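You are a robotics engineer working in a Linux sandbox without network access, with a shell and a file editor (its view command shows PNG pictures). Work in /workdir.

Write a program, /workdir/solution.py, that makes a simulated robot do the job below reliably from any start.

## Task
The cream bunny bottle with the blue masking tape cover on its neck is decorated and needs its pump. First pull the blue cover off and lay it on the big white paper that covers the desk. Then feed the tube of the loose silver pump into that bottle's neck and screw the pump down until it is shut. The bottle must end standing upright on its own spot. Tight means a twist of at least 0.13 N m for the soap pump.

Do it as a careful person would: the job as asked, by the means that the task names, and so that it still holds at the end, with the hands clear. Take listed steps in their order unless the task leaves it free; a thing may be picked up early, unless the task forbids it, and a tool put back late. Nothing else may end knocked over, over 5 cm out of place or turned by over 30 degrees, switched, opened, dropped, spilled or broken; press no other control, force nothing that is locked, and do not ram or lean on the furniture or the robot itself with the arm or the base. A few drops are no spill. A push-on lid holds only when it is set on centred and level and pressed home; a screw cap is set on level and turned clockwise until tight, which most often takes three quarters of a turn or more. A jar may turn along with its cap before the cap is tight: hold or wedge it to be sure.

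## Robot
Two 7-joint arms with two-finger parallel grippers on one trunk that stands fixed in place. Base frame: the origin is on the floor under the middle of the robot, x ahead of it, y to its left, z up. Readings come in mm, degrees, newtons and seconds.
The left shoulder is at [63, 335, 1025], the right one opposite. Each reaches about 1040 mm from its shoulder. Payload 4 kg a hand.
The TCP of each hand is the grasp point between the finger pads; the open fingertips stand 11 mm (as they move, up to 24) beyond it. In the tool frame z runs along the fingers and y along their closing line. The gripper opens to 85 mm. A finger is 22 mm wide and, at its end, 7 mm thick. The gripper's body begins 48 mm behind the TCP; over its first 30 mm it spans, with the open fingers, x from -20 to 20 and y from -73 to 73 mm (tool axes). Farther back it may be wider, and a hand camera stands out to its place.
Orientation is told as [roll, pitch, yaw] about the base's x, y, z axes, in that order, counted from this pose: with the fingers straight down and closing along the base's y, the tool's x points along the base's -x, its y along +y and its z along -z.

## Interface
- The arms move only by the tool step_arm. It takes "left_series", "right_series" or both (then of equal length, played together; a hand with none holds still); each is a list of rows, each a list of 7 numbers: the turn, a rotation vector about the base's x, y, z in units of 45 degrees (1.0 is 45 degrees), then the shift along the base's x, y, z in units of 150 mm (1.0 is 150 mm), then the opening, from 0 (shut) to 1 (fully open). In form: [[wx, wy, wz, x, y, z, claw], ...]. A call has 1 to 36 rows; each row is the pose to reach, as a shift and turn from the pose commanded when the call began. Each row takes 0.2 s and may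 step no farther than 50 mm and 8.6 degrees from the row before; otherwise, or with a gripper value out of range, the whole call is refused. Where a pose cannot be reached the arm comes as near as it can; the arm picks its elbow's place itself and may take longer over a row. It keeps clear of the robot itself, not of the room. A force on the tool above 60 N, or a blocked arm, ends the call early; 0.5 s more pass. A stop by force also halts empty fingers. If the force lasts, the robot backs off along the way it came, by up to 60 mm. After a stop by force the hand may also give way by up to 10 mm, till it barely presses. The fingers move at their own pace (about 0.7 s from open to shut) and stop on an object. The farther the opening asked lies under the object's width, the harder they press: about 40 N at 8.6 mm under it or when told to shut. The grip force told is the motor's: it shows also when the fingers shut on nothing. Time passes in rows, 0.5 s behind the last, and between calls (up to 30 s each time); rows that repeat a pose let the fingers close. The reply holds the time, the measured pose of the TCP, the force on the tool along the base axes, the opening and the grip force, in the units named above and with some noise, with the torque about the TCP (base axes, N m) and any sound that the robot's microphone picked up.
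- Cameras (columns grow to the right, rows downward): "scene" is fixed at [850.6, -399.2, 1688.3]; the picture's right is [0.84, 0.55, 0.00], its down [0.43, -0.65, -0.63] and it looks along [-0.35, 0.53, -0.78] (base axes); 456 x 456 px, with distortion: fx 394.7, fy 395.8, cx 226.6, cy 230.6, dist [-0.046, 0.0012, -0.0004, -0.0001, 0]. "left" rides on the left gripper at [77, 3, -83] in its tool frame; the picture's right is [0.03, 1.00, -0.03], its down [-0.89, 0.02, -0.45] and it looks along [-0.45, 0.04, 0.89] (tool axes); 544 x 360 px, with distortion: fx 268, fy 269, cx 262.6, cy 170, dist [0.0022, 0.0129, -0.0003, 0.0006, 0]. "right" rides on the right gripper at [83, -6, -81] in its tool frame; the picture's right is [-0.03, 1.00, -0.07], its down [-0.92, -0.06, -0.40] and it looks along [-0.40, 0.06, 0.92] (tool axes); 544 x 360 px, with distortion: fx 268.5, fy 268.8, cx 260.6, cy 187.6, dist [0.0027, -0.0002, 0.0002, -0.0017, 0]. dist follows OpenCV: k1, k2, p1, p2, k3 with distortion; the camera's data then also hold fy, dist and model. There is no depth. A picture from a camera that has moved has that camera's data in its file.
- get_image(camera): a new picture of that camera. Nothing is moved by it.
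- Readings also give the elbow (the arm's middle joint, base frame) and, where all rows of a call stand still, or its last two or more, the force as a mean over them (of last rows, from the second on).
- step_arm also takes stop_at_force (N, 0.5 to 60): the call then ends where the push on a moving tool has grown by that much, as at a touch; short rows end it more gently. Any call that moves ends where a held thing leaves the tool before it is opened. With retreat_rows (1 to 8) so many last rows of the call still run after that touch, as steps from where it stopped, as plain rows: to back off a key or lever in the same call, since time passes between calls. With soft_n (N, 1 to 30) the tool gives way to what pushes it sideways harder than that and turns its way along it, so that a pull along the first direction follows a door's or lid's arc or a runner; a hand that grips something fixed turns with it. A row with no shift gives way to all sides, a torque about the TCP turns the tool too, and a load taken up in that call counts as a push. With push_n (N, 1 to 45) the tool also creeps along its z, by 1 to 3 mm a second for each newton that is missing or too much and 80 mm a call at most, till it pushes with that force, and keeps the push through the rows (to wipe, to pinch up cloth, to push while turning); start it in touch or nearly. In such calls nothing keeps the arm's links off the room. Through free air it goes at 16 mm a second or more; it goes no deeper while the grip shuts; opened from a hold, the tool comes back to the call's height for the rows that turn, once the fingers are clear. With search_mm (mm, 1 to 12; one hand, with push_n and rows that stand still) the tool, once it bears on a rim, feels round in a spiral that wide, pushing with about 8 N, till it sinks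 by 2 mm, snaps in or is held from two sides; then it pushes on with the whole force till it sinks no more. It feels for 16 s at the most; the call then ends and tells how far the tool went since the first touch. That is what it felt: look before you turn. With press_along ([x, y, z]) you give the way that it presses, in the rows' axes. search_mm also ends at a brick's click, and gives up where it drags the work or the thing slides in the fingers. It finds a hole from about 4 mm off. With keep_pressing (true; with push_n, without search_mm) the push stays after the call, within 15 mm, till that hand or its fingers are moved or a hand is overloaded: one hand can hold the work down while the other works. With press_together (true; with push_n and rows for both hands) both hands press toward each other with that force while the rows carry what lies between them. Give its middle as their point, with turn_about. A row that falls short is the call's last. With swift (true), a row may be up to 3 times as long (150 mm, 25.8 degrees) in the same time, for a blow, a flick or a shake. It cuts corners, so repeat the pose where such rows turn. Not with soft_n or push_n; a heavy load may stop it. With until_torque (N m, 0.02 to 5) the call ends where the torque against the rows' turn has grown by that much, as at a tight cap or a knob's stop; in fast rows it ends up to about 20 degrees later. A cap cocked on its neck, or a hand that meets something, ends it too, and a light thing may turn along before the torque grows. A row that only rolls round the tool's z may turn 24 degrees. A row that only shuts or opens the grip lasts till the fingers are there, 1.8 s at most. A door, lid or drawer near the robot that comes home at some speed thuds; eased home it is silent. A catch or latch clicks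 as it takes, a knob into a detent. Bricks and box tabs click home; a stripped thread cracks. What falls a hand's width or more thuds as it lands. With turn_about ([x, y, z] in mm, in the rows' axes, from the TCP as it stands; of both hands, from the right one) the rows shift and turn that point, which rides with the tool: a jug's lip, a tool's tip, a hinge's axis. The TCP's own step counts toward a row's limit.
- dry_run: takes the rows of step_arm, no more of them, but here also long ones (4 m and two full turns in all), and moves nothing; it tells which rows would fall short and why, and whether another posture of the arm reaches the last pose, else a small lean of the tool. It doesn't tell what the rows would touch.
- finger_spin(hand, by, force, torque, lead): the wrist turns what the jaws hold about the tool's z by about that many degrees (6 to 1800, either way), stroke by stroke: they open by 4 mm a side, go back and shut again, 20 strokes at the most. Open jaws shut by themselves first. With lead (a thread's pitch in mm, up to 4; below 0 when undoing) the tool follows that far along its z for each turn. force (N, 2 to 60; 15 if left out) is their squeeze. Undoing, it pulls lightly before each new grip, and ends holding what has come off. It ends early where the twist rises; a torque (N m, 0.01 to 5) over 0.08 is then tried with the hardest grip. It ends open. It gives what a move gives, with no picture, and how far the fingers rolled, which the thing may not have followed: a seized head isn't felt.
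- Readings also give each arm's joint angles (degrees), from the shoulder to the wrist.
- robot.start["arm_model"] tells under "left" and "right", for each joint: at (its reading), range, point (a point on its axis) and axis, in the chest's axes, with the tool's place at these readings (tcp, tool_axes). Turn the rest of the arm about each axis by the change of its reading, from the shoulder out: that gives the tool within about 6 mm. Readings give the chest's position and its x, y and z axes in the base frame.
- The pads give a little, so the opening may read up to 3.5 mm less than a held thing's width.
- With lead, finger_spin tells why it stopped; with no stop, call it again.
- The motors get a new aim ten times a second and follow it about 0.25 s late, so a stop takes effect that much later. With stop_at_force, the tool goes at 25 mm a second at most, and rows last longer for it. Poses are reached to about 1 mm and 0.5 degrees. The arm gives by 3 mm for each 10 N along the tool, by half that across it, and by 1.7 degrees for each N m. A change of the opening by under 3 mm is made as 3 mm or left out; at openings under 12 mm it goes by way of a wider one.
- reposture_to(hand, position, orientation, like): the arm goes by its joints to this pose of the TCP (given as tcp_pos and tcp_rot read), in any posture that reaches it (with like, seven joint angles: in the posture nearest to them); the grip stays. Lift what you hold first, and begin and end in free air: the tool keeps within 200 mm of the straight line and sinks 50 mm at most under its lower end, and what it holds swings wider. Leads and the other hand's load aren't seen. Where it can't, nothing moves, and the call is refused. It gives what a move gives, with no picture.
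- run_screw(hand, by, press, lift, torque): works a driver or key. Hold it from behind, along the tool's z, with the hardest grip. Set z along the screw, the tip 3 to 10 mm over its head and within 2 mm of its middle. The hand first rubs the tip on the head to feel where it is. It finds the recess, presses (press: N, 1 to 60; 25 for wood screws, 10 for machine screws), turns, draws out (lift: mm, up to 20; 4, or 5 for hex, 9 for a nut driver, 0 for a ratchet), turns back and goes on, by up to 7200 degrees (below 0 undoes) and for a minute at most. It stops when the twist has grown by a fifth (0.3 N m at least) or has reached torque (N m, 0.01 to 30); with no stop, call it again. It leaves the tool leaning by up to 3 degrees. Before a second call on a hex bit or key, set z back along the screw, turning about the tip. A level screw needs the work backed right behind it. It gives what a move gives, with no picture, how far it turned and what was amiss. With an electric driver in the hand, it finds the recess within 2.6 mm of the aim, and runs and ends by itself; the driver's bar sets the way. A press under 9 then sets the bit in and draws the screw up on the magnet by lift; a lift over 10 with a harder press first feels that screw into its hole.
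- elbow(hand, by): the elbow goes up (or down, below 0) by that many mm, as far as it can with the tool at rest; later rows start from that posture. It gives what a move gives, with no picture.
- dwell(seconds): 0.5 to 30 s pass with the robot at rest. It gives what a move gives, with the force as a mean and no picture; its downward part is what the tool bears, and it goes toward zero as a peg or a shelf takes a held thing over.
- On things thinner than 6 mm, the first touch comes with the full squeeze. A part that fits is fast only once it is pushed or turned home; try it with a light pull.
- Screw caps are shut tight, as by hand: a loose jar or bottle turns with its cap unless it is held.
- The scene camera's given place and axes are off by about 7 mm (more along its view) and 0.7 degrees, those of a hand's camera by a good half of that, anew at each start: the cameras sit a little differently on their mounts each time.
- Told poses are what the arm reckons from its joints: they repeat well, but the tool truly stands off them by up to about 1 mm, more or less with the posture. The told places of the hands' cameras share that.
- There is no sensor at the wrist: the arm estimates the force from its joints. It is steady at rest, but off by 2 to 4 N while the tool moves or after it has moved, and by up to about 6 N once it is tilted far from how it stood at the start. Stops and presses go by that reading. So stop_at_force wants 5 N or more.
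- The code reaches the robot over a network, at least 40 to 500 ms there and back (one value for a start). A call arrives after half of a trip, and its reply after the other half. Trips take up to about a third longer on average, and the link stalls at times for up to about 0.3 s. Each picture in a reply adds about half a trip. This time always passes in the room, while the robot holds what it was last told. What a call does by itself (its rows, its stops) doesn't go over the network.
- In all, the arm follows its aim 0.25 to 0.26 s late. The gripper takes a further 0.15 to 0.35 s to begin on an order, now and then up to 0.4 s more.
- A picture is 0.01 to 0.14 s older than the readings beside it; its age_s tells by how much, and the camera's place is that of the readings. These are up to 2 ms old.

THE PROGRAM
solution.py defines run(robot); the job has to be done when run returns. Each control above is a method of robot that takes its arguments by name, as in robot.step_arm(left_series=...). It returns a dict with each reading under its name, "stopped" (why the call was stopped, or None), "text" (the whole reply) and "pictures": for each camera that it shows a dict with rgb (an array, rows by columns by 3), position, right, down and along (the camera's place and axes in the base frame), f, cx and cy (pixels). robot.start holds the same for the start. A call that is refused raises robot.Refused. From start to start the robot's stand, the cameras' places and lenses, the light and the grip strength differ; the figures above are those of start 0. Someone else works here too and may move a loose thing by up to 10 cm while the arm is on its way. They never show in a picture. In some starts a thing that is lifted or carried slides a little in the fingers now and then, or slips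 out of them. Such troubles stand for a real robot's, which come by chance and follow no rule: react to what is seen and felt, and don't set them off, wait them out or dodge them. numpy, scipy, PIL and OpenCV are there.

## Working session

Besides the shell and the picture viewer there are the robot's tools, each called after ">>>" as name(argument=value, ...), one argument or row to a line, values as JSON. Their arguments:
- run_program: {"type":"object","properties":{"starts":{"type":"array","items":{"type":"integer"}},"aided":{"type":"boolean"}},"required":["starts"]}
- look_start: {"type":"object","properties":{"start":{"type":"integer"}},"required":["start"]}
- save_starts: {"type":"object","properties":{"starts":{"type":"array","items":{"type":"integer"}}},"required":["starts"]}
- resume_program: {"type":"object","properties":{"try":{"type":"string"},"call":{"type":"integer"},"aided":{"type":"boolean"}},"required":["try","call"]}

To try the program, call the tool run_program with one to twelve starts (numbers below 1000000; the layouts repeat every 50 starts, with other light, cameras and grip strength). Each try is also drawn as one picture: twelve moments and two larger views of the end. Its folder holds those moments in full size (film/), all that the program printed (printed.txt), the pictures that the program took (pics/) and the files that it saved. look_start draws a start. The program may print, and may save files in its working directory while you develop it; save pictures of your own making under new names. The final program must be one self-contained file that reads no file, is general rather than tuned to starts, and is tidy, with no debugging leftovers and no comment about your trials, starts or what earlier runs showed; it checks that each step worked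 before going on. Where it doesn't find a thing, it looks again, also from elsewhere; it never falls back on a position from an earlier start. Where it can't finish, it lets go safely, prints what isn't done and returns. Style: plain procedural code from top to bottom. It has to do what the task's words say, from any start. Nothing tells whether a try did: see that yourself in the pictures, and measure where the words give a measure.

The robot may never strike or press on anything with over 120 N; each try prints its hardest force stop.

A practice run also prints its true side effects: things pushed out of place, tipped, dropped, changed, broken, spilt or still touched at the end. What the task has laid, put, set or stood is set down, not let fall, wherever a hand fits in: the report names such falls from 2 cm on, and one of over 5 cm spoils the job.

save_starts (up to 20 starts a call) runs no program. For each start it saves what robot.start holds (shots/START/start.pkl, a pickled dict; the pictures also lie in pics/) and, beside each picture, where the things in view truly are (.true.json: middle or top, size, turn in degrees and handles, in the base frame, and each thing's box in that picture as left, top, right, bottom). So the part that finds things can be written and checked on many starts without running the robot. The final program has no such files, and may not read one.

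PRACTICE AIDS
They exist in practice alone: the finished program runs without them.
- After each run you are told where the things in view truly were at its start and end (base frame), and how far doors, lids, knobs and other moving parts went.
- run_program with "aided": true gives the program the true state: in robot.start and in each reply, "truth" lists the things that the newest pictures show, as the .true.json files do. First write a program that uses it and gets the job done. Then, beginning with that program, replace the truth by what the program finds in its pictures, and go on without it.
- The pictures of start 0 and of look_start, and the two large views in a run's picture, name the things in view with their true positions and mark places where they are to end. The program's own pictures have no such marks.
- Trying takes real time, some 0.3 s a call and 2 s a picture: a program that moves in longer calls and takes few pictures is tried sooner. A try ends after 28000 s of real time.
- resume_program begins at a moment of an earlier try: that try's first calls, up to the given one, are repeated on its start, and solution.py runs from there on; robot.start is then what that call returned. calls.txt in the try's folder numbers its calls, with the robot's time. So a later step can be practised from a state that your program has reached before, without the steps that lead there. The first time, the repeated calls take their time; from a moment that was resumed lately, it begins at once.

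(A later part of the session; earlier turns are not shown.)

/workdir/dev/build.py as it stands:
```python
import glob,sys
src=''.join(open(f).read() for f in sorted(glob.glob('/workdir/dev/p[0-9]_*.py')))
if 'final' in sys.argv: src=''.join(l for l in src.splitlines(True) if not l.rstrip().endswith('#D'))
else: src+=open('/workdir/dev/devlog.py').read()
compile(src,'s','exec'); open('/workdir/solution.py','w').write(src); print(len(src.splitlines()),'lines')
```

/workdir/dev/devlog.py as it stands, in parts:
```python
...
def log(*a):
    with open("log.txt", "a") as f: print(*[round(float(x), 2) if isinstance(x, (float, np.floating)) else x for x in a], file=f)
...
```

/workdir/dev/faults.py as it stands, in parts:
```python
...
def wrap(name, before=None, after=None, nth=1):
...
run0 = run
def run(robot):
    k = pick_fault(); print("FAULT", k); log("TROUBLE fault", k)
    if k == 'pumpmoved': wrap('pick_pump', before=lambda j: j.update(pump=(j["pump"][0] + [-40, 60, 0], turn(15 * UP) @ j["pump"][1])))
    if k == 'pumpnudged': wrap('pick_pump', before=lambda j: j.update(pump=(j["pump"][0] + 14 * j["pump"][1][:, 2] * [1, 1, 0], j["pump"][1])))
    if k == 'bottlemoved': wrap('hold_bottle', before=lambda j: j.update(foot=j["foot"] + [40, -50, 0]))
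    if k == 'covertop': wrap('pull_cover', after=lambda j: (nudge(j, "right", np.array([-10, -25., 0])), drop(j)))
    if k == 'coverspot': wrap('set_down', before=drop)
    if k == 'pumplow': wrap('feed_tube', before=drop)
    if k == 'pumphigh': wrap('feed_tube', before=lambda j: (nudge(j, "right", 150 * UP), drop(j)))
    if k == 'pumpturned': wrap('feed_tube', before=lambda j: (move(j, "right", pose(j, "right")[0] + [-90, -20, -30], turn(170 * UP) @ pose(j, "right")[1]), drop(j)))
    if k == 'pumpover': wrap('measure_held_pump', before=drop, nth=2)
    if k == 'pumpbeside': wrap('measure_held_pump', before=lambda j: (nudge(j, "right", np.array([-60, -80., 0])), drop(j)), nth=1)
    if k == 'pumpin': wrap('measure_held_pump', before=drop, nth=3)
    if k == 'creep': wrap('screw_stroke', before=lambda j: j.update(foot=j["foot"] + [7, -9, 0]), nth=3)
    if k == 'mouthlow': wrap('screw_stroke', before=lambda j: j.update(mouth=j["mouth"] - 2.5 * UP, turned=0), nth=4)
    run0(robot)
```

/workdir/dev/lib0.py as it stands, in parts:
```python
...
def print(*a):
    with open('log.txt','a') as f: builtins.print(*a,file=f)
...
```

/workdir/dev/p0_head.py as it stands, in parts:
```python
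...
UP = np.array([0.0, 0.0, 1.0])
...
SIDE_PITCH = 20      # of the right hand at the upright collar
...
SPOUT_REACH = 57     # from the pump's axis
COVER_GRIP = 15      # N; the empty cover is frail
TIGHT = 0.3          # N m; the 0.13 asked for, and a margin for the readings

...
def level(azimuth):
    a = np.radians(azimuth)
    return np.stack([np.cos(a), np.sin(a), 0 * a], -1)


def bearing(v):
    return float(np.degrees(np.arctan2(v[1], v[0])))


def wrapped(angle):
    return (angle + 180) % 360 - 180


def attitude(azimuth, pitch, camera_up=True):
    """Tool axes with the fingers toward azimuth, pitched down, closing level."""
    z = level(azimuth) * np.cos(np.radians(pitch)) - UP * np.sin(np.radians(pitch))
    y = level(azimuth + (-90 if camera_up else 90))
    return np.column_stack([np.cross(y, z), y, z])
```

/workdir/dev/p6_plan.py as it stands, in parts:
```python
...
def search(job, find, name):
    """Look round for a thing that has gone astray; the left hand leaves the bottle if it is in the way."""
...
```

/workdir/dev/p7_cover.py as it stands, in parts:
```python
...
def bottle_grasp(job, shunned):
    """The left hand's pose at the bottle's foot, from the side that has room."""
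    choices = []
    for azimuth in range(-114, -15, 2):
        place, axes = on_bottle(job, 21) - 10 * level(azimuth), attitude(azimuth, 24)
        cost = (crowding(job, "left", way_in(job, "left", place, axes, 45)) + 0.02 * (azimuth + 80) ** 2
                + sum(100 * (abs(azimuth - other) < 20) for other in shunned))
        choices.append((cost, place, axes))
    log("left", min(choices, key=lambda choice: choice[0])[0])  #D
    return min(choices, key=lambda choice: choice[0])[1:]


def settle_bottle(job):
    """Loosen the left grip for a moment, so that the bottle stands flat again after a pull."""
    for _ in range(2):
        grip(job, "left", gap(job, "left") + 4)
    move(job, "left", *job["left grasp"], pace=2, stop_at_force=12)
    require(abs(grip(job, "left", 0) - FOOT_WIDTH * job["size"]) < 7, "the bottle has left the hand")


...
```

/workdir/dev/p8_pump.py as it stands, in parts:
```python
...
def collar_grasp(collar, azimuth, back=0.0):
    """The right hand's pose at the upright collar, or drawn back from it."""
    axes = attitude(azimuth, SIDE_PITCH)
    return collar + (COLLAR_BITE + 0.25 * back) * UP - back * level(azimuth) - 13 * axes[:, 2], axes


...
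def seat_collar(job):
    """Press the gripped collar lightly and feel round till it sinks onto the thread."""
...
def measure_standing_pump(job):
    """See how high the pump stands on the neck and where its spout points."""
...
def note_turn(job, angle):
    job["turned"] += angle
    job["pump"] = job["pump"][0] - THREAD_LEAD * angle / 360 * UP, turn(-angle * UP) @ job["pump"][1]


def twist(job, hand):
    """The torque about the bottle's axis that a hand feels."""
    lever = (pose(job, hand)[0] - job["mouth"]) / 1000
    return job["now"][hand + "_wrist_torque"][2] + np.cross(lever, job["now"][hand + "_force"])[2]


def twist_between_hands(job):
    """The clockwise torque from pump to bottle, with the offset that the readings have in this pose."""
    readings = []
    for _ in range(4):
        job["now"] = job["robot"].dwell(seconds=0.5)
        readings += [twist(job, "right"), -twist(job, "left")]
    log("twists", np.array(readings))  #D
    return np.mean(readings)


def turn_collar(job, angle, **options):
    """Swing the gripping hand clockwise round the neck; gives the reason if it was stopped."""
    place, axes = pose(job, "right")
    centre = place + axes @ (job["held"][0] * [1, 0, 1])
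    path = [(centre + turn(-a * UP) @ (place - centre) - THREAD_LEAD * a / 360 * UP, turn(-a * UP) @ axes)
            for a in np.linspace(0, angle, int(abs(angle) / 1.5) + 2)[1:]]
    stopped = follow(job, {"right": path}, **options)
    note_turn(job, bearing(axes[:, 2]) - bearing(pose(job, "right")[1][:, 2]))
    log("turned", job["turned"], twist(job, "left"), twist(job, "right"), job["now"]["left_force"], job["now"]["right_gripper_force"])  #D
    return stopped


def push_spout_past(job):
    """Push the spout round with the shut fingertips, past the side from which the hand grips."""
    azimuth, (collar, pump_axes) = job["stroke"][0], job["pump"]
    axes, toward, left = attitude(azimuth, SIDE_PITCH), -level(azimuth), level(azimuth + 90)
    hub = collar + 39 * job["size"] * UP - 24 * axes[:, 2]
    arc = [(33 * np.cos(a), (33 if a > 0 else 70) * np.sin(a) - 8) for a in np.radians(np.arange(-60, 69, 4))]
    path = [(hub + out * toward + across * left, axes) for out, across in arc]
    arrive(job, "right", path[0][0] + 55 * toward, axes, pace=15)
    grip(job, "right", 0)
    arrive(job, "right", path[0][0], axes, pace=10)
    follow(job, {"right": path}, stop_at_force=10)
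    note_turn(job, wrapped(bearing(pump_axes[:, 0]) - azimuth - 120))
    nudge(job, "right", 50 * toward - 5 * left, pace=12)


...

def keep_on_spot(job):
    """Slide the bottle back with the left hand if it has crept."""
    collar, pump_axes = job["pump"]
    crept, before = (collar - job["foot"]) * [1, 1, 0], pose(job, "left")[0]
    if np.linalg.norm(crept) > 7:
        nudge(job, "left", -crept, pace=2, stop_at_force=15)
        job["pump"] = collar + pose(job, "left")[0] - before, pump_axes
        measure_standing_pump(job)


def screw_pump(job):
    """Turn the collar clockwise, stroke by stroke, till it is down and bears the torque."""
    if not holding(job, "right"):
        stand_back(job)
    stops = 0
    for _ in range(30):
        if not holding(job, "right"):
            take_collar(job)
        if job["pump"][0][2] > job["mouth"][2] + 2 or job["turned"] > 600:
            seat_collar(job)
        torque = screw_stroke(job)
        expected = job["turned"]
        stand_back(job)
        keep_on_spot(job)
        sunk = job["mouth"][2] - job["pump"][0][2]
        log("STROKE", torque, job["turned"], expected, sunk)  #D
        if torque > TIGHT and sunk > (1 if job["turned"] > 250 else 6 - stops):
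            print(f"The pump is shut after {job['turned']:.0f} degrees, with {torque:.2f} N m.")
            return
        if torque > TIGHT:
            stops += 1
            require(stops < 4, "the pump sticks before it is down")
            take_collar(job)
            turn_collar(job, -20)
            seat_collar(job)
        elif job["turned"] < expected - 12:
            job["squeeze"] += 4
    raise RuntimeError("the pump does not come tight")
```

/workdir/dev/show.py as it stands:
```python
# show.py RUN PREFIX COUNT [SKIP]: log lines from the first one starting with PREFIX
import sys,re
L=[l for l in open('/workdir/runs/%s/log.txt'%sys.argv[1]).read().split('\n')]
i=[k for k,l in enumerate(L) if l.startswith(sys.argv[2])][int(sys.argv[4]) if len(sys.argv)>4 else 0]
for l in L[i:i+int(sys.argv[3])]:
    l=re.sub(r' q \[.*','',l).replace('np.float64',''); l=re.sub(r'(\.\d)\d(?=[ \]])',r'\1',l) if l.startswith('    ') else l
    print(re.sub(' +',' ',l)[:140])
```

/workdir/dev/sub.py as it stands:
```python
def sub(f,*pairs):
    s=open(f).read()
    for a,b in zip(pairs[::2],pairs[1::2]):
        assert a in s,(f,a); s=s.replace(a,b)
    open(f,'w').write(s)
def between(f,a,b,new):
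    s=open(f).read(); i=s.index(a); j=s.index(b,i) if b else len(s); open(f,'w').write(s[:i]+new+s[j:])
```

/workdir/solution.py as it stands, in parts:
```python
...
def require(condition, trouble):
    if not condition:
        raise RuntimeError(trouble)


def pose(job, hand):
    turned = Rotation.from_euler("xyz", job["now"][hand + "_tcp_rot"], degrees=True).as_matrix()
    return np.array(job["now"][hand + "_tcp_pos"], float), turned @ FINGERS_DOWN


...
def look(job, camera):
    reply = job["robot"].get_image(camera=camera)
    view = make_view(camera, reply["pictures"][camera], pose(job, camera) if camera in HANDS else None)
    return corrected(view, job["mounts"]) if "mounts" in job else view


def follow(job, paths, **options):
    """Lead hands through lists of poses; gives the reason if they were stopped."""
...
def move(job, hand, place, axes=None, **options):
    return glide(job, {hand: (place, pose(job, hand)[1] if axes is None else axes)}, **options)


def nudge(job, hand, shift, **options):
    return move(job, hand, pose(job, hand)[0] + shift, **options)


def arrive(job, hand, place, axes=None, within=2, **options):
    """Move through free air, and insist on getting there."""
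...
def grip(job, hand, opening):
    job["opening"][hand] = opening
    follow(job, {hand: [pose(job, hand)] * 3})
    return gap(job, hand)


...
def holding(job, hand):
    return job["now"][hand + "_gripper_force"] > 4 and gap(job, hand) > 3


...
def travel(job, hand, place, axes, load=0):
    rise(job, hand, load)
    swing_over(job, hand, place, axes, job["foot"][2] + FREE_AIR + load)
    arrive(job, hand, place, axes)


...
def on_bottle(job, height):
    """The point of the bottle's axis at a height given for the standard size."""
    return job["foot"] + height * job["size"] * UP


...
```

```bash
cd /workdir && mkdir -p dev/bak031 && cp dev/p?_*.py dev/bak031/ && cat > /tmp/e.py <<'EOF'
import sys; sys.path.insert(0,'/workdir/dev')
from sub import sub, between
D='/workdir/dev/'
sub(D+'p0_head.py','TIGHT = 0.3          #','TIGHT = 0.35         #')
sub(D+'p7_cover.py','on_bottle(job, 21) - 10 * level(azimuth), attitude(azimuth, 24)','on_bottle(job, 24) - 11 * level(azimuth), attitude(azimuth, 26)',
 '''"""The left hand's pose at the bottle's foot, from the side that has room."""''','''"""The left hand's pose at the bottle's foot, from the side that has room and clear above flat things."""''')
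between(D+'p8_pump.py','def twist_between_hands(job):','def turn_collar','''def twist_between_hands(job):
    """The peak clockwise torque from pump to bottle, with the offset that the readings have in this pose."""
    readings = []
    for _ in range(4):
        job["now"] = job["robot"].dwell(seconds=0.5)
        readings.append((twist(job, "right") - twist(job, "left")) / 2)
    log("twists", np.array(readings))  #D
    return max(readings)


''')
between(D+'p8_pump.py','def push_spout_past(job):','def keep_on_spot','''def clear_of_spout(job, azimuth, more=0):
    return collar_grasp(job["pump"][0], azimuth, SPOUT_REACH * job["size"] + 10 + more)


def stand_back(job):
    """Draw the open hand clear of the spout, swing it back to where a stroke begins, and look."""
    first, azimuth = job["stroke"][0], bearing(pose(job, "right")[1][:, 2])
    grip(job, "right", job["collar width"] + 14)
    if pose(job, "right")[0][2] > job["pump"][0][2] + 80:
        travel(job, "right", *clear_of_spout(job, first, 10))
        azimuth = first
    move(job, "right", *clear_of_spout(job, azimuth), pace=15)
    follow(job, {"right": [clear_of_spout(job, a) for a in np.linspace(azimuth, first, 12)]})
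    measure_standing_pump(job)


def take_collar(job, azimuths):
    """Grip the collar anew from the first of these sides that the spout leaves free; false if there is none."""
    collar, pump_axes = job["pump"]
    free = [a for a in azimuths if abs(wrapped(a + 180 - bearing(pump_axes[:, 0]))) >= 52]
    if not free:
        return False
    if free[0] < job["stroke"][0]:
        follow(job, {"right": [clear_of_spout(job, a) for a in np.linspace(job["stroke"][0], free[0], 12)]})
    arrive(job, "right", *collar_grasp(collar, free[0]), pace=12)
    width = grip(job, "right", max(0, job["collar width"] - job["squeeze"]))
    require(abs(width - job["collar width"]) < 3, "the fingers missed the collar")
    place, axes = pose(job, "right")
    job["held"] = (collar - place) @ axes, axes.T @ pump_axes
    return True


def screw_stroke(job):
    """Turn the gripped collar by one swing of the hand; gives the torque if it came to a stop, else 0."""
    if job["pump"][0][2] > job["mouth"][2] + 2 or job["turned"] > 600:
        seat_collar(job)
    swing, slack = bearing(pose(job, "right")[1][:, 2]) - job["stroke"][1], twist(job, "left")
    parts, torque = int(np.ceil(swing / 19)), 0
    for _ in range(parts):
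        if turn_collar(job, swing / parts, until_torque=0.5) or slack - twist(job, "left") > TIGHT:
            turn_collar(job, 4)
            if slack - twist(job, "left") > TIGHT / 2:
                loaded = twist_between_hands(job)
                grip(job, "right", job["collar width"] + 14)
                torque = loaded - twist_between_hands(job)
                break
    expected = job["turned"]
    stand_back(job)
    if job["turned"] < expected - 10:
        job["squeeze"] += 4
    return torque


def push_spout_past(job):
    """Push the spout past the hand's side with the shut fingertips; gives the torque if it stood fast, else 0."""
    azimuth, (collar, pump_axes), before = job["stroke"][0], job["pump"], job["turned"]
    axes, toward, left = attitude(azimuth, SIDE_PITCH), -level(azimuth), level(azimuth + 90)
    hub, lever, force = collar + 39 * job["size"] * UP - 24 * axes[:, 2], 33, 11
    arc = [(lever * np.cos(a), (lever if a > 0 else 70) * np.sin(a) - 8) for a in np.radians(np.arange(-60, 69, 4))]
    path = [(hub + out * toward + across * left, axes) for out, across in arc]
    arrive(job, "right", path[0][0] + 55 * toward, axes, pace=15)
    grip(job, "right", 0)
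    arrive(job, "right", path[0][0], axes, pace=10)
    stopped = follow(job, {"right": path}, stop_at_force=force)
    if not stopped:
        note_turn(job, wrapped(bearing(pump_axes[:, 0]) - azimuth - 120))
    nudge(job, "right", 50 * toward - 5 * left, pace=12)
    if stopped:
        settle_bottle(job)
    stand_back(job)
    return force * lever / 1000 if stopped and job["turned"] < before + 6 else 0


''')
between(D+'p8_pump.py','def screw_pump(job):',None,'''def screw_pump(job):
    """Turn the collar clockwise, stroke by stroke, till it is down and bears the torque."""
    if not holding(job, "right"):
        stand_back(job)
    (first, last), stops = job["stroke"], 0
    for _ in range(30):
        sides = np.arange(first, last + 10, -2) if job["turned"] > 250 else [first]
        torque = screw_stroke(job) if holding(job, "right") or take_collar(job, sides) else push_spout_past(job)
        keep_on_spot(job)
        sunk = job["mouth"][2] - job["pump"][0][2]
        log("STROKE", torque, job["turned"], sunk)  #D
        if torque > TIGHT and sunk > (1 if job["turned"] > 250 else 6 - stops):
            print(f"The pump is shut after {job['turned']:.0f} degrees, with {torque:.2f} N m.")
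            return
        if torque > TIGHT:
            stops += 1
            require(stops < 4, "the pump sticks before it is down")
            if take_collar(job, [first - 20]):
                turn_collar(job, -20)
                seat_collar(job)
    raise RuntimeError("the pump does not come tight")


''')
sub(D+'faults.py',"    run0(robot)","""    if k == 'late': wrap('seat_collar', before=lambda j: (nudge(j, "right", 4 * UP), turn_collar(j, min(50, j["stroke"][0] - j["stroke"][1] - 3)), nudge(j, "right", -10 * UP, pace=1.5, stop_at_force=7)))
    if k == 'deep':
        def deep(j):
            nudge(j, "right", 4 * UP); turn_collar(j, j["stroke"][0] - j["stroke"][1] - 3); nudge(j, "right", -10 * UP, pace=1.5, stop_at_force=7)
            f = take_collar; globals()['take_collar'] = lambda job, az: f(job, az[:1])
        wrap('seat_collar', before=deep)
    if k == 'cocked':
        f = screw_stroke; n = [0]
        def g(job):
            n[0] += 1; t = f(job); return 0.6 if n[0] == 2 else t
        globals()['screw_stroke'] = g
    run0(robot)""")
EOF
python3 /tmp/e.py && python3 dev/build.py && rm -rf /tmp/fault_* && (echo "FAULTS='late1 deep1 cocked1 late2 deep2 late3 deep3'.split()"; cat dev/faults.py) >> solution.py
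```

```text
1421 lines
```

>>> run_program(
  starts=[113,103,107,112,109,98,92,114,105,82,94,78],
  aided=true,
)

```text
start 113: the program ran to its end; ended at 446 s after 223 calls; force stops 0; side effects: none; picture: runs/032_start113/film.png
truly, at the start (base frame, mm): soap dispenser bottle middle [767.0, 54.0, 884.0], turned -94.0 degrees; masking tape cover middle [767.0, 54.0, 956.0], turned -94.0 degrees; soap pump plunger middle [581.0, -136.0, 820.0], slid to -0.0 (shut 0.0, open 13.0)
truly, at the end (base frame, mm): soap dispenser bottle middle [766.0, 57.0, 884.0], turned -99.0 degrees; soap pump plunger middle [776.0, 55.0, 994.0], slid to -0.0 (shut 0.0, open 13.0); soap pump middle [766.0, 57.0, 898.0], turned 79.0 degrees
truly, parts that move: soap pump plunger slides from 0 (shut) to 13 (open) mm: -0 at the start, -0 to -0 on the way, -0 at the end; ink pad lid turns from 0 (shut) to 180 (open) degrees: 180 at the start, 180 to 180 on the way, 180 at the end
FAULT None
The pump is shut after 361 degrees, with 0.95 N m.
Done.

start 103: the program ran to its end; ended at 375 s after 187 calls; force stops 0; side effects: none; picture: runs/032_start103/film.png
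truly, at the start (base frame, mm): soap dispenser bottle middle [789.0, 38.0, 816.0], turned -90.0 degrees; soap pump plunger middle [629.0, -151.0, 757.0], slid to -0.0 (shut 0.0, open 12.0); soap pump middle [718.0, -152.0, 757.0], turned -90.0 degrees
truly, at the end (base frame, mm): soap dispenser bottle middle [791.0, 28.0, 816.0], turned -91.0 degrees; soap pump plunger middle [783.0, 24.0, 921.0], slid to -0.0 (shut 0.0, open 12.0); soap pump middle [791.0, 28.0, 832.0], turned -63.0 degrees
truly, parts that move: soap pump plunger slides from 0 (shut) to 12 (open) mm: -0 at the start, -0 to -0 on the way, -0 at the end
FAULT None
Trying again, as the pump is not to be seen on the neck
Trying again, as the pump is not to be seen on the neck
Stopped, as the pump is not to be seen on the neck. Not done: screwing the pump shut; leaving the bottle upright on its spot; the last check of the cover.

start 107: the program ran to its end; ended at 452 s after 215 calls; force stops 0; side effects: none; picture: runs/032_start107/film.png
truly, at the start (base frame, mm): soap dispenser bottle middle [790.0, 139.0, 808.0], turned -88.0 degrees; soap pump plunger middle [637.0, -55.0, 749.0], slid to -0.0 (shut 0.0, open 12.0); soap pump middle [726.0, -53.0, 749.0], turned -88.0 degrees
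truly, at the end (base frame, mm): soap dispenser bottle middle [788.0, 141.0, 808.0], turned -95.0 degrees; soap pump plunger middle [797.0, 139.0, 911.0], slid to -0.0 (shut 0.0, open 12.0); soap pump middle [788.0, 141.0, 822.0], turned 79.0 degrees
truly, parts that move: soap pump plunger slides from 0 (shut) to 12 (open) mm: -0 at the start, -0 to -0 on the way, -0 at the end; ink pad lid turns from 0 (shut) to 180 (open) degrees: 180 at the start, 180 to 180 on the way, 180 at the end
FAULT None
The pump is shut after 362 degrees, with 1.26 N m.
Done.

start 112: the program ran to its end; ended at 696 s after 310 calls; force stops 0; side effects: none; picture: runs/032_start112/film.png
truly, at the start (base frame, mm): soap dispenser bottle middle [782.0, 25.0, 787.0], turned -94.0 degrees; frog money bank middle [569.0, -333.0, 769.0], turned -52.0 degrees; wood stain jar lid middle [594.0, 62.0, 827.0], turned -172.0 degrees; soap pump plunger middle [617.0, -146.0, 730.0], slid to -0.0 (shut 0.0, open 11.0); soap pump middle [703.0, -150.0, 731.0], turned -92.0 degrees; wood stain jar middle [594.0, 62.0, 774.0], turned -172.0 degrees
truly, at the end (base frame, mm): soap dispenser bottle middle [781.0, 26.0, 787.0], turned -93.0 degrees; wood stain jar lid middle [594.0, 62.0, 827.0], turned -172.0 degrees; soap pump plunger middle [786.0, 19.0, 885.0], slid to -0.0 (shut 0.0, open 11.0); wood stain jar middle [594.0, 62.0, 774.0], turned -172.0 degrees; soap pump middle [781.0, 26.0, 800.0], turned 34.0 degrees; frog money bank middle [569.0, -333.0, 769.0], turned -52.0 degrees
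truly, parts that move: soap pump plunger slides from 0 (shut) to 11 (open) mm: -0 at the start, -0 to -0 on the way, -0 at the end
FAULT deep
The pump is shut after 362 degrees, with 1.61 N m.
Done.

start 109: the program ran to its end; ended at 568 s after 297 calls; force stops 0; side effects: none; picture: runs/032_start109/film.png
truly, at the start (base frame, mm): soap dispenser bottle middle [812.0, 201.0, 765.0], turned -83.0 degrees; glitter jar lid middle [576.0, 156.0, 805.0], turned -38.0 degrees; glitter jar middle [576.0, 156.0, 752.0], turned -38.0 degrees; flat paintbrush middle [721.0, 310.0, 699.0], turned -23.0 degrees; masking tape cover middle [812.0, 201.0, 828.0], turned -83.0 degrees; soap pump plunger middle [681.0, 9.0, 709.0], slid to -0.0 (shut 0.0, open 11.0); scalloped paper plate middle [722.0, 668.0, 740.0], turned -59.0 degrees
truly, at the end (base frame, mm): soap dispenser bottle middle [813.0, 197.0, 765.0], turned -84.0 degrees; glitter jar lid middle [576.0, 156.0, 805.0], turned -38.0 degrees; soap pump plunger middle [821.0, 195.0, 862.0], slid to -0.0 (shut 0.0, open 11.0); glitter jar middle [576.0, 156.0, 752.0], turned -38.0 degrees; soap pump middle [813.0, 197.0, 778.0], turned 80.0 degrees
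truly, parts that move: soap pump plunger slides from 0 (shut) to 11 (open) mm: -0 at the start, -0 to -0 on the way, -0 at the end; ink pad lid turns from 0 (shut) to 180 (open) degrees: 180 at the start, 180 to 180 on the way, 180 at the end
FAULT None
The pump is shut after 363 degrees, with 1.09 N m.
Done.

start 98: the program ran to its end; ended at 496 s after 241 calls; force stops 0; side effects: none; picture: runs/032_start98/film.png
truly, at the start (base frame, mm): soap dispenser bottle middle [773.0, 64.0, 798.0], turned -92.0 degrees; glitter jar lid middle [670.0, -311.0, 837.0], turned -157.0 degrees; soap pump plunger middle [610.0, -113.0, 740.0], slid to -0.0 (shut 0.0, open 11.0); soap pump middle [697.0, -117.0, 740.0], turned -92.0 degrees; glitter jar middle [670.0, -311.0, 783.0], turned -157.0 degrees; masking tape cover middle [773.0, 64.0, 863.0], turned -92.0 degrees; flat paintbrush middle [694.0, 229.0, 730.0], turned -75.0 degrees; wooden stir stick middle [800.0, -272.0, 727.0], turned -10.0 degrees
truly, at the end (base frame, mm): soap dispenser bottle middle [775.0, 61.0, 798.0], turned -94.0 degrees; glitter jar lid middle [670.0, -311.0, 837.0], turned -157.0 degrees; soap pump plunger middle [781.0, 55.0, 898.0], slid to -0.0 (shut 0.0, open 11.0); soap pump middle [775.0, 61.0, 811.0], turned 41.0 degrees; glitter jar middle [670.0, -311.0, 783.0], turned -157.0 degrees
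truly, parts that move: soap pump plunger slides from 0 (shut) to 11 (open) mm: -0 at the start, -0 to -0 on the way, -0 at the end; ink pad lid turns from 0 (shut) to 180 (open) degrees: 180 at the start, 180 to 180 on the way, 180 at the end
FAULT late
The pump is shut after 363 degrees, with 0.78 N m.
Done.

start 92: the program ran to its end; ended at 486 s after 260 calls; force stops 0; side effects: none; picture: runs/032_start92/film.png
truly, at the start (base frame, mm): soap dispenser bottle middle [755.0, 76.0, 866.0], turned -89.0 degrees; wood stain jar lid middle [595.0, 65.0, 908.0], turned 173.0 degrees; wood stain jar middle [595.0, 65.0, 850.0], turned 173.0 degrees; soap pump plunger middle [588.0, -129.0, 803.0], slid to -0.0 (shut 0.0, open 12.0); soap pump middle [684.0, -128.0, 803.0], turned -89.0 degrees; masking tape cover middle [755.0, 76.0, 937.0], turned -89.0 degrees; flat paintbrush middle [718.0, 213.0, 792.0], turned -39.0 degrees
truly, at the end (base frame, mm): soap dispenser bottle middle [753.0, 75.0, 866.0], turned -87.0 degrees; wood stain jar lid middle [595.0, 65.0, 908.0], turned 173.0 degrees; soap pump plunger middle [763.0, 76.0, 975.0], slid to -0.0 (shut 0.0, open 12.0); soap pump middle [753.0, 75.0, 880.0], turned 94.0 degrees; wood stain jar middle [595.0, 65.0, 850.0], turned 173.0 degrees
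truly, parts that move: soap pump plunger slides from 0 (shut) to 12 (open) mm: -0 at the start, -0 to -0 on the way, -0 at the end
FAULT None
The pump is shut after 361 degrees, with 0.57 N m.
Done.

start 114: the program ran to its end; ended at 530 s after 289 calls; force stops 0; side effects: none; picture: runs/032_start114/film.png
truly, at the start (base frame, mm): soap dispenser bottle middle [797.0, 47.0, 781.0], turned -89.0 degrees; kitchen roll middle [608.0, 65.0, 818.0], turned -89.0 degrees; funnel middle [533.0, -346.0, 766.0], turned 19.0 degrees; soap pump plunger middle [649.0, -133.0, 725.0], slid to -0.0 (shut 0.0, open 11.0); soap pump middle [734.0, -128.0, 725.0], turned -86.0 degrees
truly, at the end (base frame, mm): soap dispenser bottle middle [797.0, 45.0, 781.0], turned -90.0 degrees; kitchen roll middle [608.0, 65.0, 818.0], turned -89.0 degrees; soap pump plunger middle [805.0, 41.0, 879.0], slid to -0.0 (shut 0.0, open 11.0); soap pump middle [797.0, 45.0, 794.0], turned 66.0 degrees; funnel middle [533.0, -346.0, 766.0], turned 19.0 degrees
truly, parts that move: soap pump plunger slides from 0 (shut) to 11 (open) mm: -0 at the start, -0 to -0 on the way, -0 at the end
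FAULT late
The pump is shut after 364 degrees, with 1.57 N m.
Done.

start 105: the program ran to its end; ended at 533 s after 283 calls; force stops 0; side effects: none; picture: runs/032_start105/film.png
truly, at the start (base frame, mm): soap dispenser bottle middle [759.0, 123.0, 810.0], turned -83.0 degrees; glitter jar lid middle [595.0, 124.0, 843.0], turned 94.0 degrees; glitter jar middle [595.0, 124.0, 792.0], turned 94.0 degrees; masking tape cover middle [759.0, 123.0, 876.0], turned -83.0 degrees; soap pump plunger middle [625.0, -80.0, 752.0], slid to -0.0 (shut 0.0, open 12.0); flat paintbrush middle [620.0, 274.0, 741.0], turned -21.0 degrees; soap pump middle [712.0, -69.0, 752.0], turned -82.0 degrees
truly, at the end (base frame, mm): soap dispenser bottle middle [760.0, 120.0, 810.0], turned -84.0 degrees; glitter jar lid middle [595.0, 124.0, 843.0], turned 94.0 degrees; soap pump plunger middle [766.0, 113.0, 911.0], slid to -0.0 (shut 0.0, open 12.0); glitter jar middle [595.0, 124.0, 792.0], turned 94.0 degrees; soap pump middle [760.0, 120.0, 823.0], turned 39.0 degrees; flat paintbrush middle [620.0, 274.0, 741.0], turned -21.0 degrees
truly, parts that move: soap pump plunger slides from 0 (shut) to 12 (open) mm: -0 at the start, -0 to -0 on the way, -0 at the end
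FAULT deep
The pump is shut after 362 degrees, with 0.57 N m.
Done.

start 82: the program ran to its end; ended at 607 s after 307 calls; force stops 0; side effects: none; picture: runs/032_start82/film.png
truly, at the start (base frame, mm): soap dispenser bottle middle [846.0, 19.0, 895.0], turned -95.0 degrees; soap pump plunger middle [653.0, -175.0, 830.0], slid to -0.0 (shut 0.0, open 13.0); glitter jar lid middle [676.0, 45.0, 939.0], turned 129.0 degrees; kitchen roll middle [734.0, -335.0, 938.0], turned -159.0 degrees; soap pump middle [751.0, -185.0, 830.0], turned -95.0 degrees; glitter jar middle [676.0, 45.0, 879.0], turned 129.0 degrees
truly, at the end (base frame, mm): soap dispenser bottle middle [841.0, 22.0, 895.0], turned -97.0 degrees; glitter jar lid middle [676.0, 45.0, 939.0], turned 129.0 degrees; kitchen roll middle [734.0, -335.0, 938.0], turned -159.0 degrees; soap pump plunger middle [849.0, 16.0, 1009.0], slid to -0.0 (shut 0.0, open 13.0); soap pump middle [841.0, 22.0, 910.0], turned 53.0 degrees; glitter jar middle [676.0, 45.0, 879.0], turned 129.0 degrees
truly, parts that move: soap pump plunger slides from 0 (shut) to 13 (open) mm: -0 at the start, -0 to -0 on the way, -0 at the end
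FAULT cocked
The pump is shut after 340 degrees, with 1.63 N m.
Done.

start 94: the program ran to its end; ended at 500 s after 252 calls; force stops 0; side effects: none; picture: runs/032_start94/film.png
truly, at the start (base frame, mm): soap dispenser bottle middle [845.0, 51.0, 773.0], turned -90.0 degrees; soap pump plunger middle [695.0, -125.0, 718.0], slid to -0.0 (shut 0.0, open 11.0); soap pump middle [779.0, -123.0, 718.0], turned -88.0 degrees; frog money bank middle [644.0, 95.0, 757.0], turned -104.0 degrees
truly, at the end (base frame, mm): soap dispenser bottle middle [845.0, 50.0, 773.0], turned -89.0 degrees; soap pump plunger middle [849.0, 42.0, 870.0], slid to -0.0 (shut 0.0, open 11.0); frog money bank middle [644.0, 95.0, 757.0], turned -104.0 degrees; soap pump middle [845.0, 50.0, 786.0], turned 25.0 degrees
truly, parts that move: soap pump plunger slides from 0 (shut) to 11 (open) mm: -0 at the start, -0 to -0 on the way, -0 at the end; butterfly box lid turns from 0 (shut) to 100 (open) degrees: -0 at the start, -0 to -0 on the way, -0 at the end
FAULT deep
The pump is shut after 363 degrees, with 0.98 N m.
Done.

start 78: the program ran to its end; ended at 557 s after 251 calls; force stops 0; side effects: none; picture: runs/032_start78/film.png
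truly, at the start (base frame, mm): soap dispenser bottle middle [759.0, 146.0, 893.0], turned -88.0 degrees; glitter jar lid middle [576.0, 101.0, 937.0], turned -136.0 degrees; soap pump plunger middle [589.0, -70.0, 828.0], slid to -0.0 (shut 0.0, open 13.0); glitter jar middle [576.0, 101.0, 877.0], turned -136.0 degrees; soap pump middle [688.0, -66.0, 828.0], turned -88.0 degrees
truly, at the end (base frame, mm): soap dispenser bottle middle [756.0, 146.0, 893.0], turned -88.0 degrees; glitter jar lid middle [576.0, 101.0, 937.0], turned -136.0 degrees; soap pump plunger middle [764.0, 140.0, 1007.0], slid to -0.0 (shut 0.0, open 13.0); soap pump middle [756.0, 146.0, 908.0], turned 49.0 degrees; glitter jar middle [576.0, 101.0, 877.0], turned -136.0 degrees
truly, parts that move: soap pump plunger slides from 0 (shut) to 13 (open) mm: -0 at the start, -0 to -0 on the way, -0 at the end
FAULT late
The pump is shut after 364 degrees, with 1.00 N m.
Done.
```

```bash
cd /workdir; n=$(grep -n "^depth" runs/032_start103/log.txt | head -1 | cut -d: -f1); grep -E "^(survey|mouth|stroke)" runs/032_start103/log.txt | tr -s ' '| cut -c1-110; sed -n "$n,+42p" runs/032_start103/log.txt | tr -s ' ' | sed 's/ q \[.*//' | cut -c1-165
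```

```text
survey [788.79 37.88 742.83] 1.01 [-124.44 -195.33 15.45] | err [-0.21 -0.12 0.27] tilt 0 | err [-1.31 -0.74 0
stroke 66 12 0 [ 0. 0. 0. 0. 0. 0. 0. 0. 0. 0. 0. 0. 0. 0. 0. 0. 0. 0. 0. 0. 0. 0. 0. 0. 0. 0. 300. 835. 1370.
mouth [ 2.82 -9.84 0.51] 0.71 | err [ 0.61 -0.96 -1.22] tilt 1
depth [ 0.16 -0.02 6.85]
 r 270.8 [ -2.59 -19.38 151.67] az 64.5 pt 19.0 F [1.4, -0.4, 6.1] M 0.36 gap 32.0 0 58.8
 ! the right tool went since the first touch: [-0.7, 0.7, -9.2]
 ! stopped in row 3 (right hand): it sank and bears again, or is held from two sides; the commanded pose is now the measured one
 view 33 right
depth [-0.52 1.34 -2.49] | err [ 0.09 -1.6 0.19] axis err [ 0.21 -0.08 -0. ] yaw 79.0 tilt 0 h 142.6 pl -0.0 btilt 0 byaw -91.0
 r 273.9 [ -5.89 -17.28 151.47] az 47.3 pt 18.9 F [1.6, 2.2, 3.1] M 0.24 gap 32.0 0 58.8
turned 17.21 0.13 0.23 [-1.3, -2.1, 0.2] 58.8
 r 276.9 [ -8.09 -14.18 151.47] az 29.4 pt 18.9 F [1.5, 1.1, 3.5] M 0.24 gap 32.0 0 57.9
turned 35.11 0.06 0.23 [-0.8, -2.4, 1.1] 57.9
 r 279.8 [ -9.49 -10.88 151.47] az 12.1 pt 18.8 F [0.2, 0.5, 4.2] M 0.13 gap 32.0 0 58.8
turned 52.41 0.12 0.12 [-0.9, -2.0, 0.3] 58.8
 r 281.4 [ -8.99 -10.48 150.57] az 12.2 pt 18.8 F [0.8, 1.0, 3.2] M -0.01 gap 45.6 46.0 0.1
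 r 282.9 [-75.69 -25.18 168.27] az 12.2 pt 20.3 F [1.6, 1.7, 2.4] M -0.11 gap 45.6 46.0 0.0
 r 285.9 [-30.49 -81.88 167.27] az 65.8 pt 19.7 F [1.0, 1.2, 2.9] M 0.35 gap 45.6 46.0 0.1
 view 34 right
standing [-0.02 1.69 -2.05] 0.59 0.87 1.35 | err [ 0.59 -1.27 1.66] axis err [-0.06 0.39 -0. ] yaw 26.0 tilt 0 h 141.6 pl -0.0 btilt 0 byaw -91.0
 l 287.9 [-4.39 19.92 21.97] az -80.0 pt 25.9 F [-1.6, -0.9, 0.9] M 0.11 gap 58.8 0 55.4
 view 35 right
standing [-2.95 9.45 -1.86] 0.59 0.88 0.22 | err [-0.34 -1.51 1.86] axis err [ 0.13 0.4 -0. ] yaw 27.0 tilt 0 h 141.6 pl -0.0 btilt 0 byaw -91.0
STROKE 0 53.97 1.86
 r 290.0 [ 24.71 -114.18 192.37] az 65.8 pt 19.8 F [1.0, 0.4, 2.5] M 0.34 gap 45.6 46.0 0.1
 r 291.8 [ 24.51 -114.28 191.97] az 65.7 pt 20.1 F [0.8, 0.1, 3.9] M 0.28 gap 0.0 0 47.3
 r 293.5 [ 46.91 -63.78 192.27] az 66.4 pt 20.2 F [-0.2, 0.0, 3.9] M 0.16 gap 0.0 0 47.4
 r 301.2 [-35.59 -23.08 192.47] az 65.7 pt 19.8 F [0.0, 1.1, 3.4] M 0.13 gap 0.0 0 47.4
 r 302.7 [-50.69 -70.68 192.27] az 65.6 pt 19.8 F [0.8, 1.2, 3.1] M 0.37 gap 0.0 0 47.6
 r 304.5 [-50.79 -70.68 192.37] az 65.6 pt 19.8 F [0.3, 0.4, 3.7] M 0.33 gap 46.0 46.0 0.0
 r 305.7 [-33.19 -73.38 167.57] az 65.9 pt 20.1 F [-0.2, 0.1, 3.2] M 0.15 gap 46.0 46.0 0.0
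 r 308.6 [-32.29 -72.58 167.37] az 65.9 pt 20.1 F [0.5, 0.7, 3.0] M 0.15 gap 46.0 46.0 0.1
 view 36 right
standing [ -3.71 9.14 -10.66] 0.08 0.23 0.59 | err [ 0.95 -16.18 -9.41] axis err [ 0.56 -7.77 0.57] yaw -63.0 tilt 8 h 147.0 pl -0.0 btilt 8 byaw -91.0
TROUBLE the pump is not to be seen on the neck
 r 310.7 [-32.29 -72.58 167.57] az 65.9 pt 20.1 F [0.3, 0.6, 3.0] M 0.13 gap 54.9 55 0.0
 r 312.3 [ -54.29 -120.08 187.27] az 65.9 pt 20.0 F [1.2, 1.3, 3.4] M 0.27 gap 54.9 55 0.1
 r 314.4 [ -54.09 -120.58 328.27] az 65.9 pt 20.1 F [1.0, -0.2, 3.9] M 0.33 gap 54.9 55 0.1
 r 316.0 [ -54.19 -120.58 328.37] az 65.9 pt 20.1 F [1.3, -0.2, 3.9] M 0.35 gap 46.0 46.0 0.1
 r 320.3 [ -61.09 -335.88 329.67] az 30.9 pt 68.3 F [0.8, 0.3, 1.4] M 0.03 gap 46.0 46.0 0.1
 r 324.4 [ 18.81 -502.38 330.27] az -34.3 pt 48.2 F [-0.5, 2.7, 1.2] M -0.14 gap 46.0 46.0 0.0
 r 328.0 [ 140.01 -340.58 330.17] az 5.7 pt 19.5 F [1.2, 1.5, 3.3] M -0.06 gap 46.0 46.0 0.0
 r 331.2 [-36.79 -82.68 329.57] az 66.0 pt 20.0 F [2.7, 0.1, 3.0] M 0.56 gap 46.0 46.0 0.0
 r 332.6 [-36.79 -82.38 171.37] az 66.2 pt 19.7 F [1.0, 0.9, 4.2] M 0.28 gap 46.0 46.0 0.0
 r 333.3 [-32.19 -73.48 166.67] az 65.7 pt 20.4 F [0.5, -0.3, 4.2] M 0.32 gap 46.0 46.0 0.1
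 r 336.3 [-32.99 -72.78 167.97] az 66.2 pt 19.9 F [0.6, 0.6, 4.0] M 0.33 gap 46.0 46.0 0.0
```

```bash
cd /workdir && python3 dev/show.py 032_start103 "left " 20 | cut -c1-130; cat > dev/h8.py <<'EOF'
import re,glob,numpy as np,sys
np.set_printoptions(precision=1,suppress=True,linewidth=200)
def vec(s): return np.array([float(x) for x in s.replace(',',' ').split()])
for d in sorted(sum([glob.glob('runs/%s_start*'%p) for p in sys.argv[1:]],[])):
    L=open(d+'/log.txt').read().split('\n')
    sv=[l for l in L if l.startswith('survey')][-1]; size=float(sv.split(']')[1].split()[0]); se=vec(re.findall(r'\[([^\]]*)\]',sv)[2])
    ls=[l for l in L if l.strip().startswith('l ')]; k=[i for i,l in enumerate(ls) if re.search(r'gap [\d.]+ 0 ',l)][0]
    f=lambda l:(vec(re.findall(r'\[([^\]]*)\]',l)[0]),vec(re.findall(r'\[([^\]]*)\]',l)[1]),float(l.split('gap')[1].split()[0]))
    mo=[l for l in L if l.startswith('mouth')]; cs=[l for l in L if l.startswith('cover seen')][4]
    print(d[5:],size,'err',se,'at',f(ls[k])[0],'F',f(ls[k-1])[1],f(ls[k])[1],'gap/s %.1f'%(f(ls[k])[2]/size),vec(cs.split('[')[1][:-1])[:2],vec(re.findall(r'\[([^\]]*)\]',mo[0])[0])[:2] if mo else '')
EOF
python3 dev/h8.py 029 032 | tr -s ' '
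```

```text
left 0.0
 l 117.4 [-11.0 50.8 329.4] az -79.8 pt 26.1 F [0.8, -1.0, 0.6] M -0.1 gap 85.2 85 0.1
 l 118.8 [ -8.9 50.5 191.0] az -80.0 pt 25.9 F [1.2, 1.0, 1.9] M -0.3 gap 85.2 85 0.0
 view 17 right
cover seen right [-0.06 -0.51 0. ]
 l 122.5 [ -9.3 50.4 114.3] az -80.2 pt 25.8 F [0.2, 0.4, 0.7] M -0.1 gap 85.2 85 0.0
 view 18 right
cover seen right [-0.06 -0.42 0. ]
 l 126.0 [-8.1 50.5 43.7] az -80.1 pt 26.2 F [0.0, 0.1, 0.5] M -0.0 gap 85.2 85 0.1
 view 19 right
cover seen right [0.64 1.49 0. ]
 l 128.4 [-2.8 10.9 23.9] az -80.1 pt 26.2 F [0.0, 1.0, -0.1] M -0.1 gap 85.2 85 0.0
 view 20 right
cover seen right [0.59 1.83 0. ]
 l 129.3 [-1.4 11.2 24.3] az -79.8 pt 25.9 F [-0.1, 1.6, 0.1] M 0.0 gap 85.2 85 0.0
 l 131.0 [-1.1 10.4 24.3] az -79.7 pt 25.9 F [-0.6, 0.8, -0.1] M -0.1 gap 61.2 0 57.8
cover ((-12.267579951522848), (35.0), 45)
 r 135.3 [-44.1 -30.8 329.9] az 34.9 pt 45.4 F [1.2, 0.4, 4.2] M 0.1 gap 85.2 60 0.0
 r 136.7 [-43.3 -30.5 201.5] az 34.9 pt 44.4 F [2.0, 1.7, 4.5] M 0.0 gap 60.5 60 0.1
 r 137.4 [-44.7 -31.0 197.1] az 35.4 pt 45.3 F [1.9, 2.2, 3.3] M 0.0 gap 60.5 60 0.0
029_start14 0.96 err [0.1 0.4 0.3] at [-4.4 8.9 20.5] F [ 2.3 -0.4 -0.8] [ 2.5 -0.1 -0.9] gap/s 62.9 [ 0.5 -0.3] [ 0.2 -0.9]
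029_start53 1.01 err [-1.7 -0.3 0.7] at [-1.9 10. 21.2] F [-0.3 3.9 1.2] [-0.3 4. 1.4] gap/s 61.0 [-0.6 -0.9] [-0.6 -1.3]
029_start56 0.99 err [ 0.6 -0.2 0.8] at [-4. 10.6 20.2] F [-0.5 1.2 2.7] [-0.6 1.4 2.8] gap/s 61.4 [1.6 0. ] [ 1.1 -0.7]
029_start57 1.0 err [-1.3 0.5 1.4] at [-1.4 10.5 21.8] F [ 7.9 -7.2 -2. ] [ 7.2 -8.4 -2.3] gap/s 64.4 [-0.5 -0.2] [ 0.5 -0.6]
029_start59 0.96 err [ 0.9 -0.2 0.5] at [-5.9 8.2 19.7] F [0.2 1.3 0.6] [-1.7 1. -1. ] gap/s 60.8 [ 1.4 -3.8] [ 2.4 -3.9]
029_start69 1.09 err [-0. -0.9 -0.7] at [-1.9 9.3 22.3] F [-3.3 -0.6 -0.4] [-3.6 0. -0.7] gap/s 61.2 [ 1.3 -0.1] [0.6 1. ]
029_start72 1.01 err [ 1.7 -0.9 0.5] at [-1.2 10.4 21.9] F [-0.9 1. 1.4] [-1.5 1.5 1.4] gap/s 60.6 [ 0.5 -1.7] [-1.4 -1.5]
029_start82 1.12 err [ 0.5 -0.5 -0.2] at [-2.5 10.5 24. ] F [ 1.6 1.1 -0.8] [ 1.1 0.7 -1.7] gap/s 60.7 [ 1.5 -0. ] [ 0.9 -0.9]
029_start88 1.09 err [-0.2 0.3 -0.7] at [-1. 9.8 22.5] F [-1.7 3.8 0.4] [-1.6 3.8 0.5] gap/s 61.3 [ 2.1 -2. ] [ 0.4 -1.8]
029_start92 1.08 err [-0.7 -0.8 1. ] at [-1.9 10. 21.5] F [-0.8 -1.5 0.9] [-1. -1.1 0.6] gap/s 60.8 [0.5 0. ] [ 1. -1.6]
029_start94 0.95 err [-0.3 -0.9 0.3] at [-3.9 8.5 19.8] F [-2.2 2.7 2.1] [-1.6 3.3 3. ] gap/s 61.6 [ 0.4 -1.3] [ 0. -0.5]
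029_start99 0.96 err [-0. -1.8 1.6] at [-2.4 9.9 20.2] F [ 0.2 -1.9 -1.2] [ 1.2 -1.2 -2.3] gap/s 61.7 [-0.6 -3.5] [-1.8 -6. ]
032_start103 1.01 err [-0.2 -0.1 0.3] at [-1.2 10.4 24.4] F [-0.1 1.6 0.1] [-0.6 0.8 -0.1] gap/s 60.6 [ 4.7 -5.7] [ 2.8 -9.8]
032_start105 0.99 err [ 0.7 0.9 -1.1] at [-2. 11.1 23.6] F [-1.4 0. -1.1] [0.2 0.5 0.6] gap/s 60.6 [ 3.2 -8.8] [ 1.7 -6.8]
032_start107 1.01 err [ 0.2 0.9 -0.1] at [-2.9 11.2 25.1] F [-0.3 2. -1.2] [-0.4 0.6 -1.4] gap/s 60.5 [ 3.9 -4.1] [ 4.6 -9.8]
032_start109 0.96 err [ 0.9 0.2 -1. ] at [-6.2 9.7 22.6] F [-1. -0.4 3.9] [-1. 0. 3.7] gap/s 60.8 [ 2.7 -3.6] [ 2. -3.6]
032_start112 0.96 err [-2. -0.8 0.4] at [-2.9 10.8 22.2] F [ 1.5 -1.3 -1.7] [ 0.6 -0.3 -2. ] gap/s 61.4 [ 2.6 -5. ] [ 3.1 -12.8]
032_start113 1.08 err [-1.1 -0.3 0.2] at [-2.2 11.3 25.1] F [ 1.4 0.3 -2.3] [ 0. 0.9 -1.7] gap/s 60.0 [ 1.9 -5.5] [ 1.1 -8.7]
032_start114 0.96 err [ 0.3 -0.3 0.1] at [-1.4 11. 23.2] F [-1.3 1. -1.4] [ 0.4 -1.4 -1. ] gap/s 65.0 [ 1.6 -0.6] [ 0.6 -1.2]
032_start78 1.11 err [-1.6 1.2 -0.3] at [-1.5 11.5 25.9] F [-1.4 0. -0.7] [-1.6 -0.1 0.4] gap/s 59.7 [ 2.6 -2.6] [ 1.4 -8.4]
032_start82 1.12 err [ 0.6 -0.5 -0.3] at [-2.9 11. 25.9] F [ 2. 0.9 -1.2] [ 1.7 0.6 -1.1] gap/s 59.6 [ 3.5 -4.5] [ 2.2 -6.6]
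032_start92 1.08 err [-0.7 -0.6 1.2] at [-2.1 11. 25. ] F [-1.8 -0.6 1. ] [-1.1 -0.2 -0.3] gap/s 59.7 [ 2.6 -7.7] [ 2.7 -8.7]
032_start94 0.95 err [-0.4 -0.9 0.8] at [-5. 9.7 23.2] F [-1.6 2.4 3. ] [-2.7 2.1 2. ] gap/s 61.2 [ 2. -1.9] [ 1.4 -4.4]
032_start98 0.98 err [-0.2 0.5 -0.1] at [-4.4 10.6 23.6] F [ 0.5 0.9 -0.6] [ 1.2 1.9 -1. ] gap/s 65.0 [ 0.4 -1.6] [ 2.1 -2.5]
```

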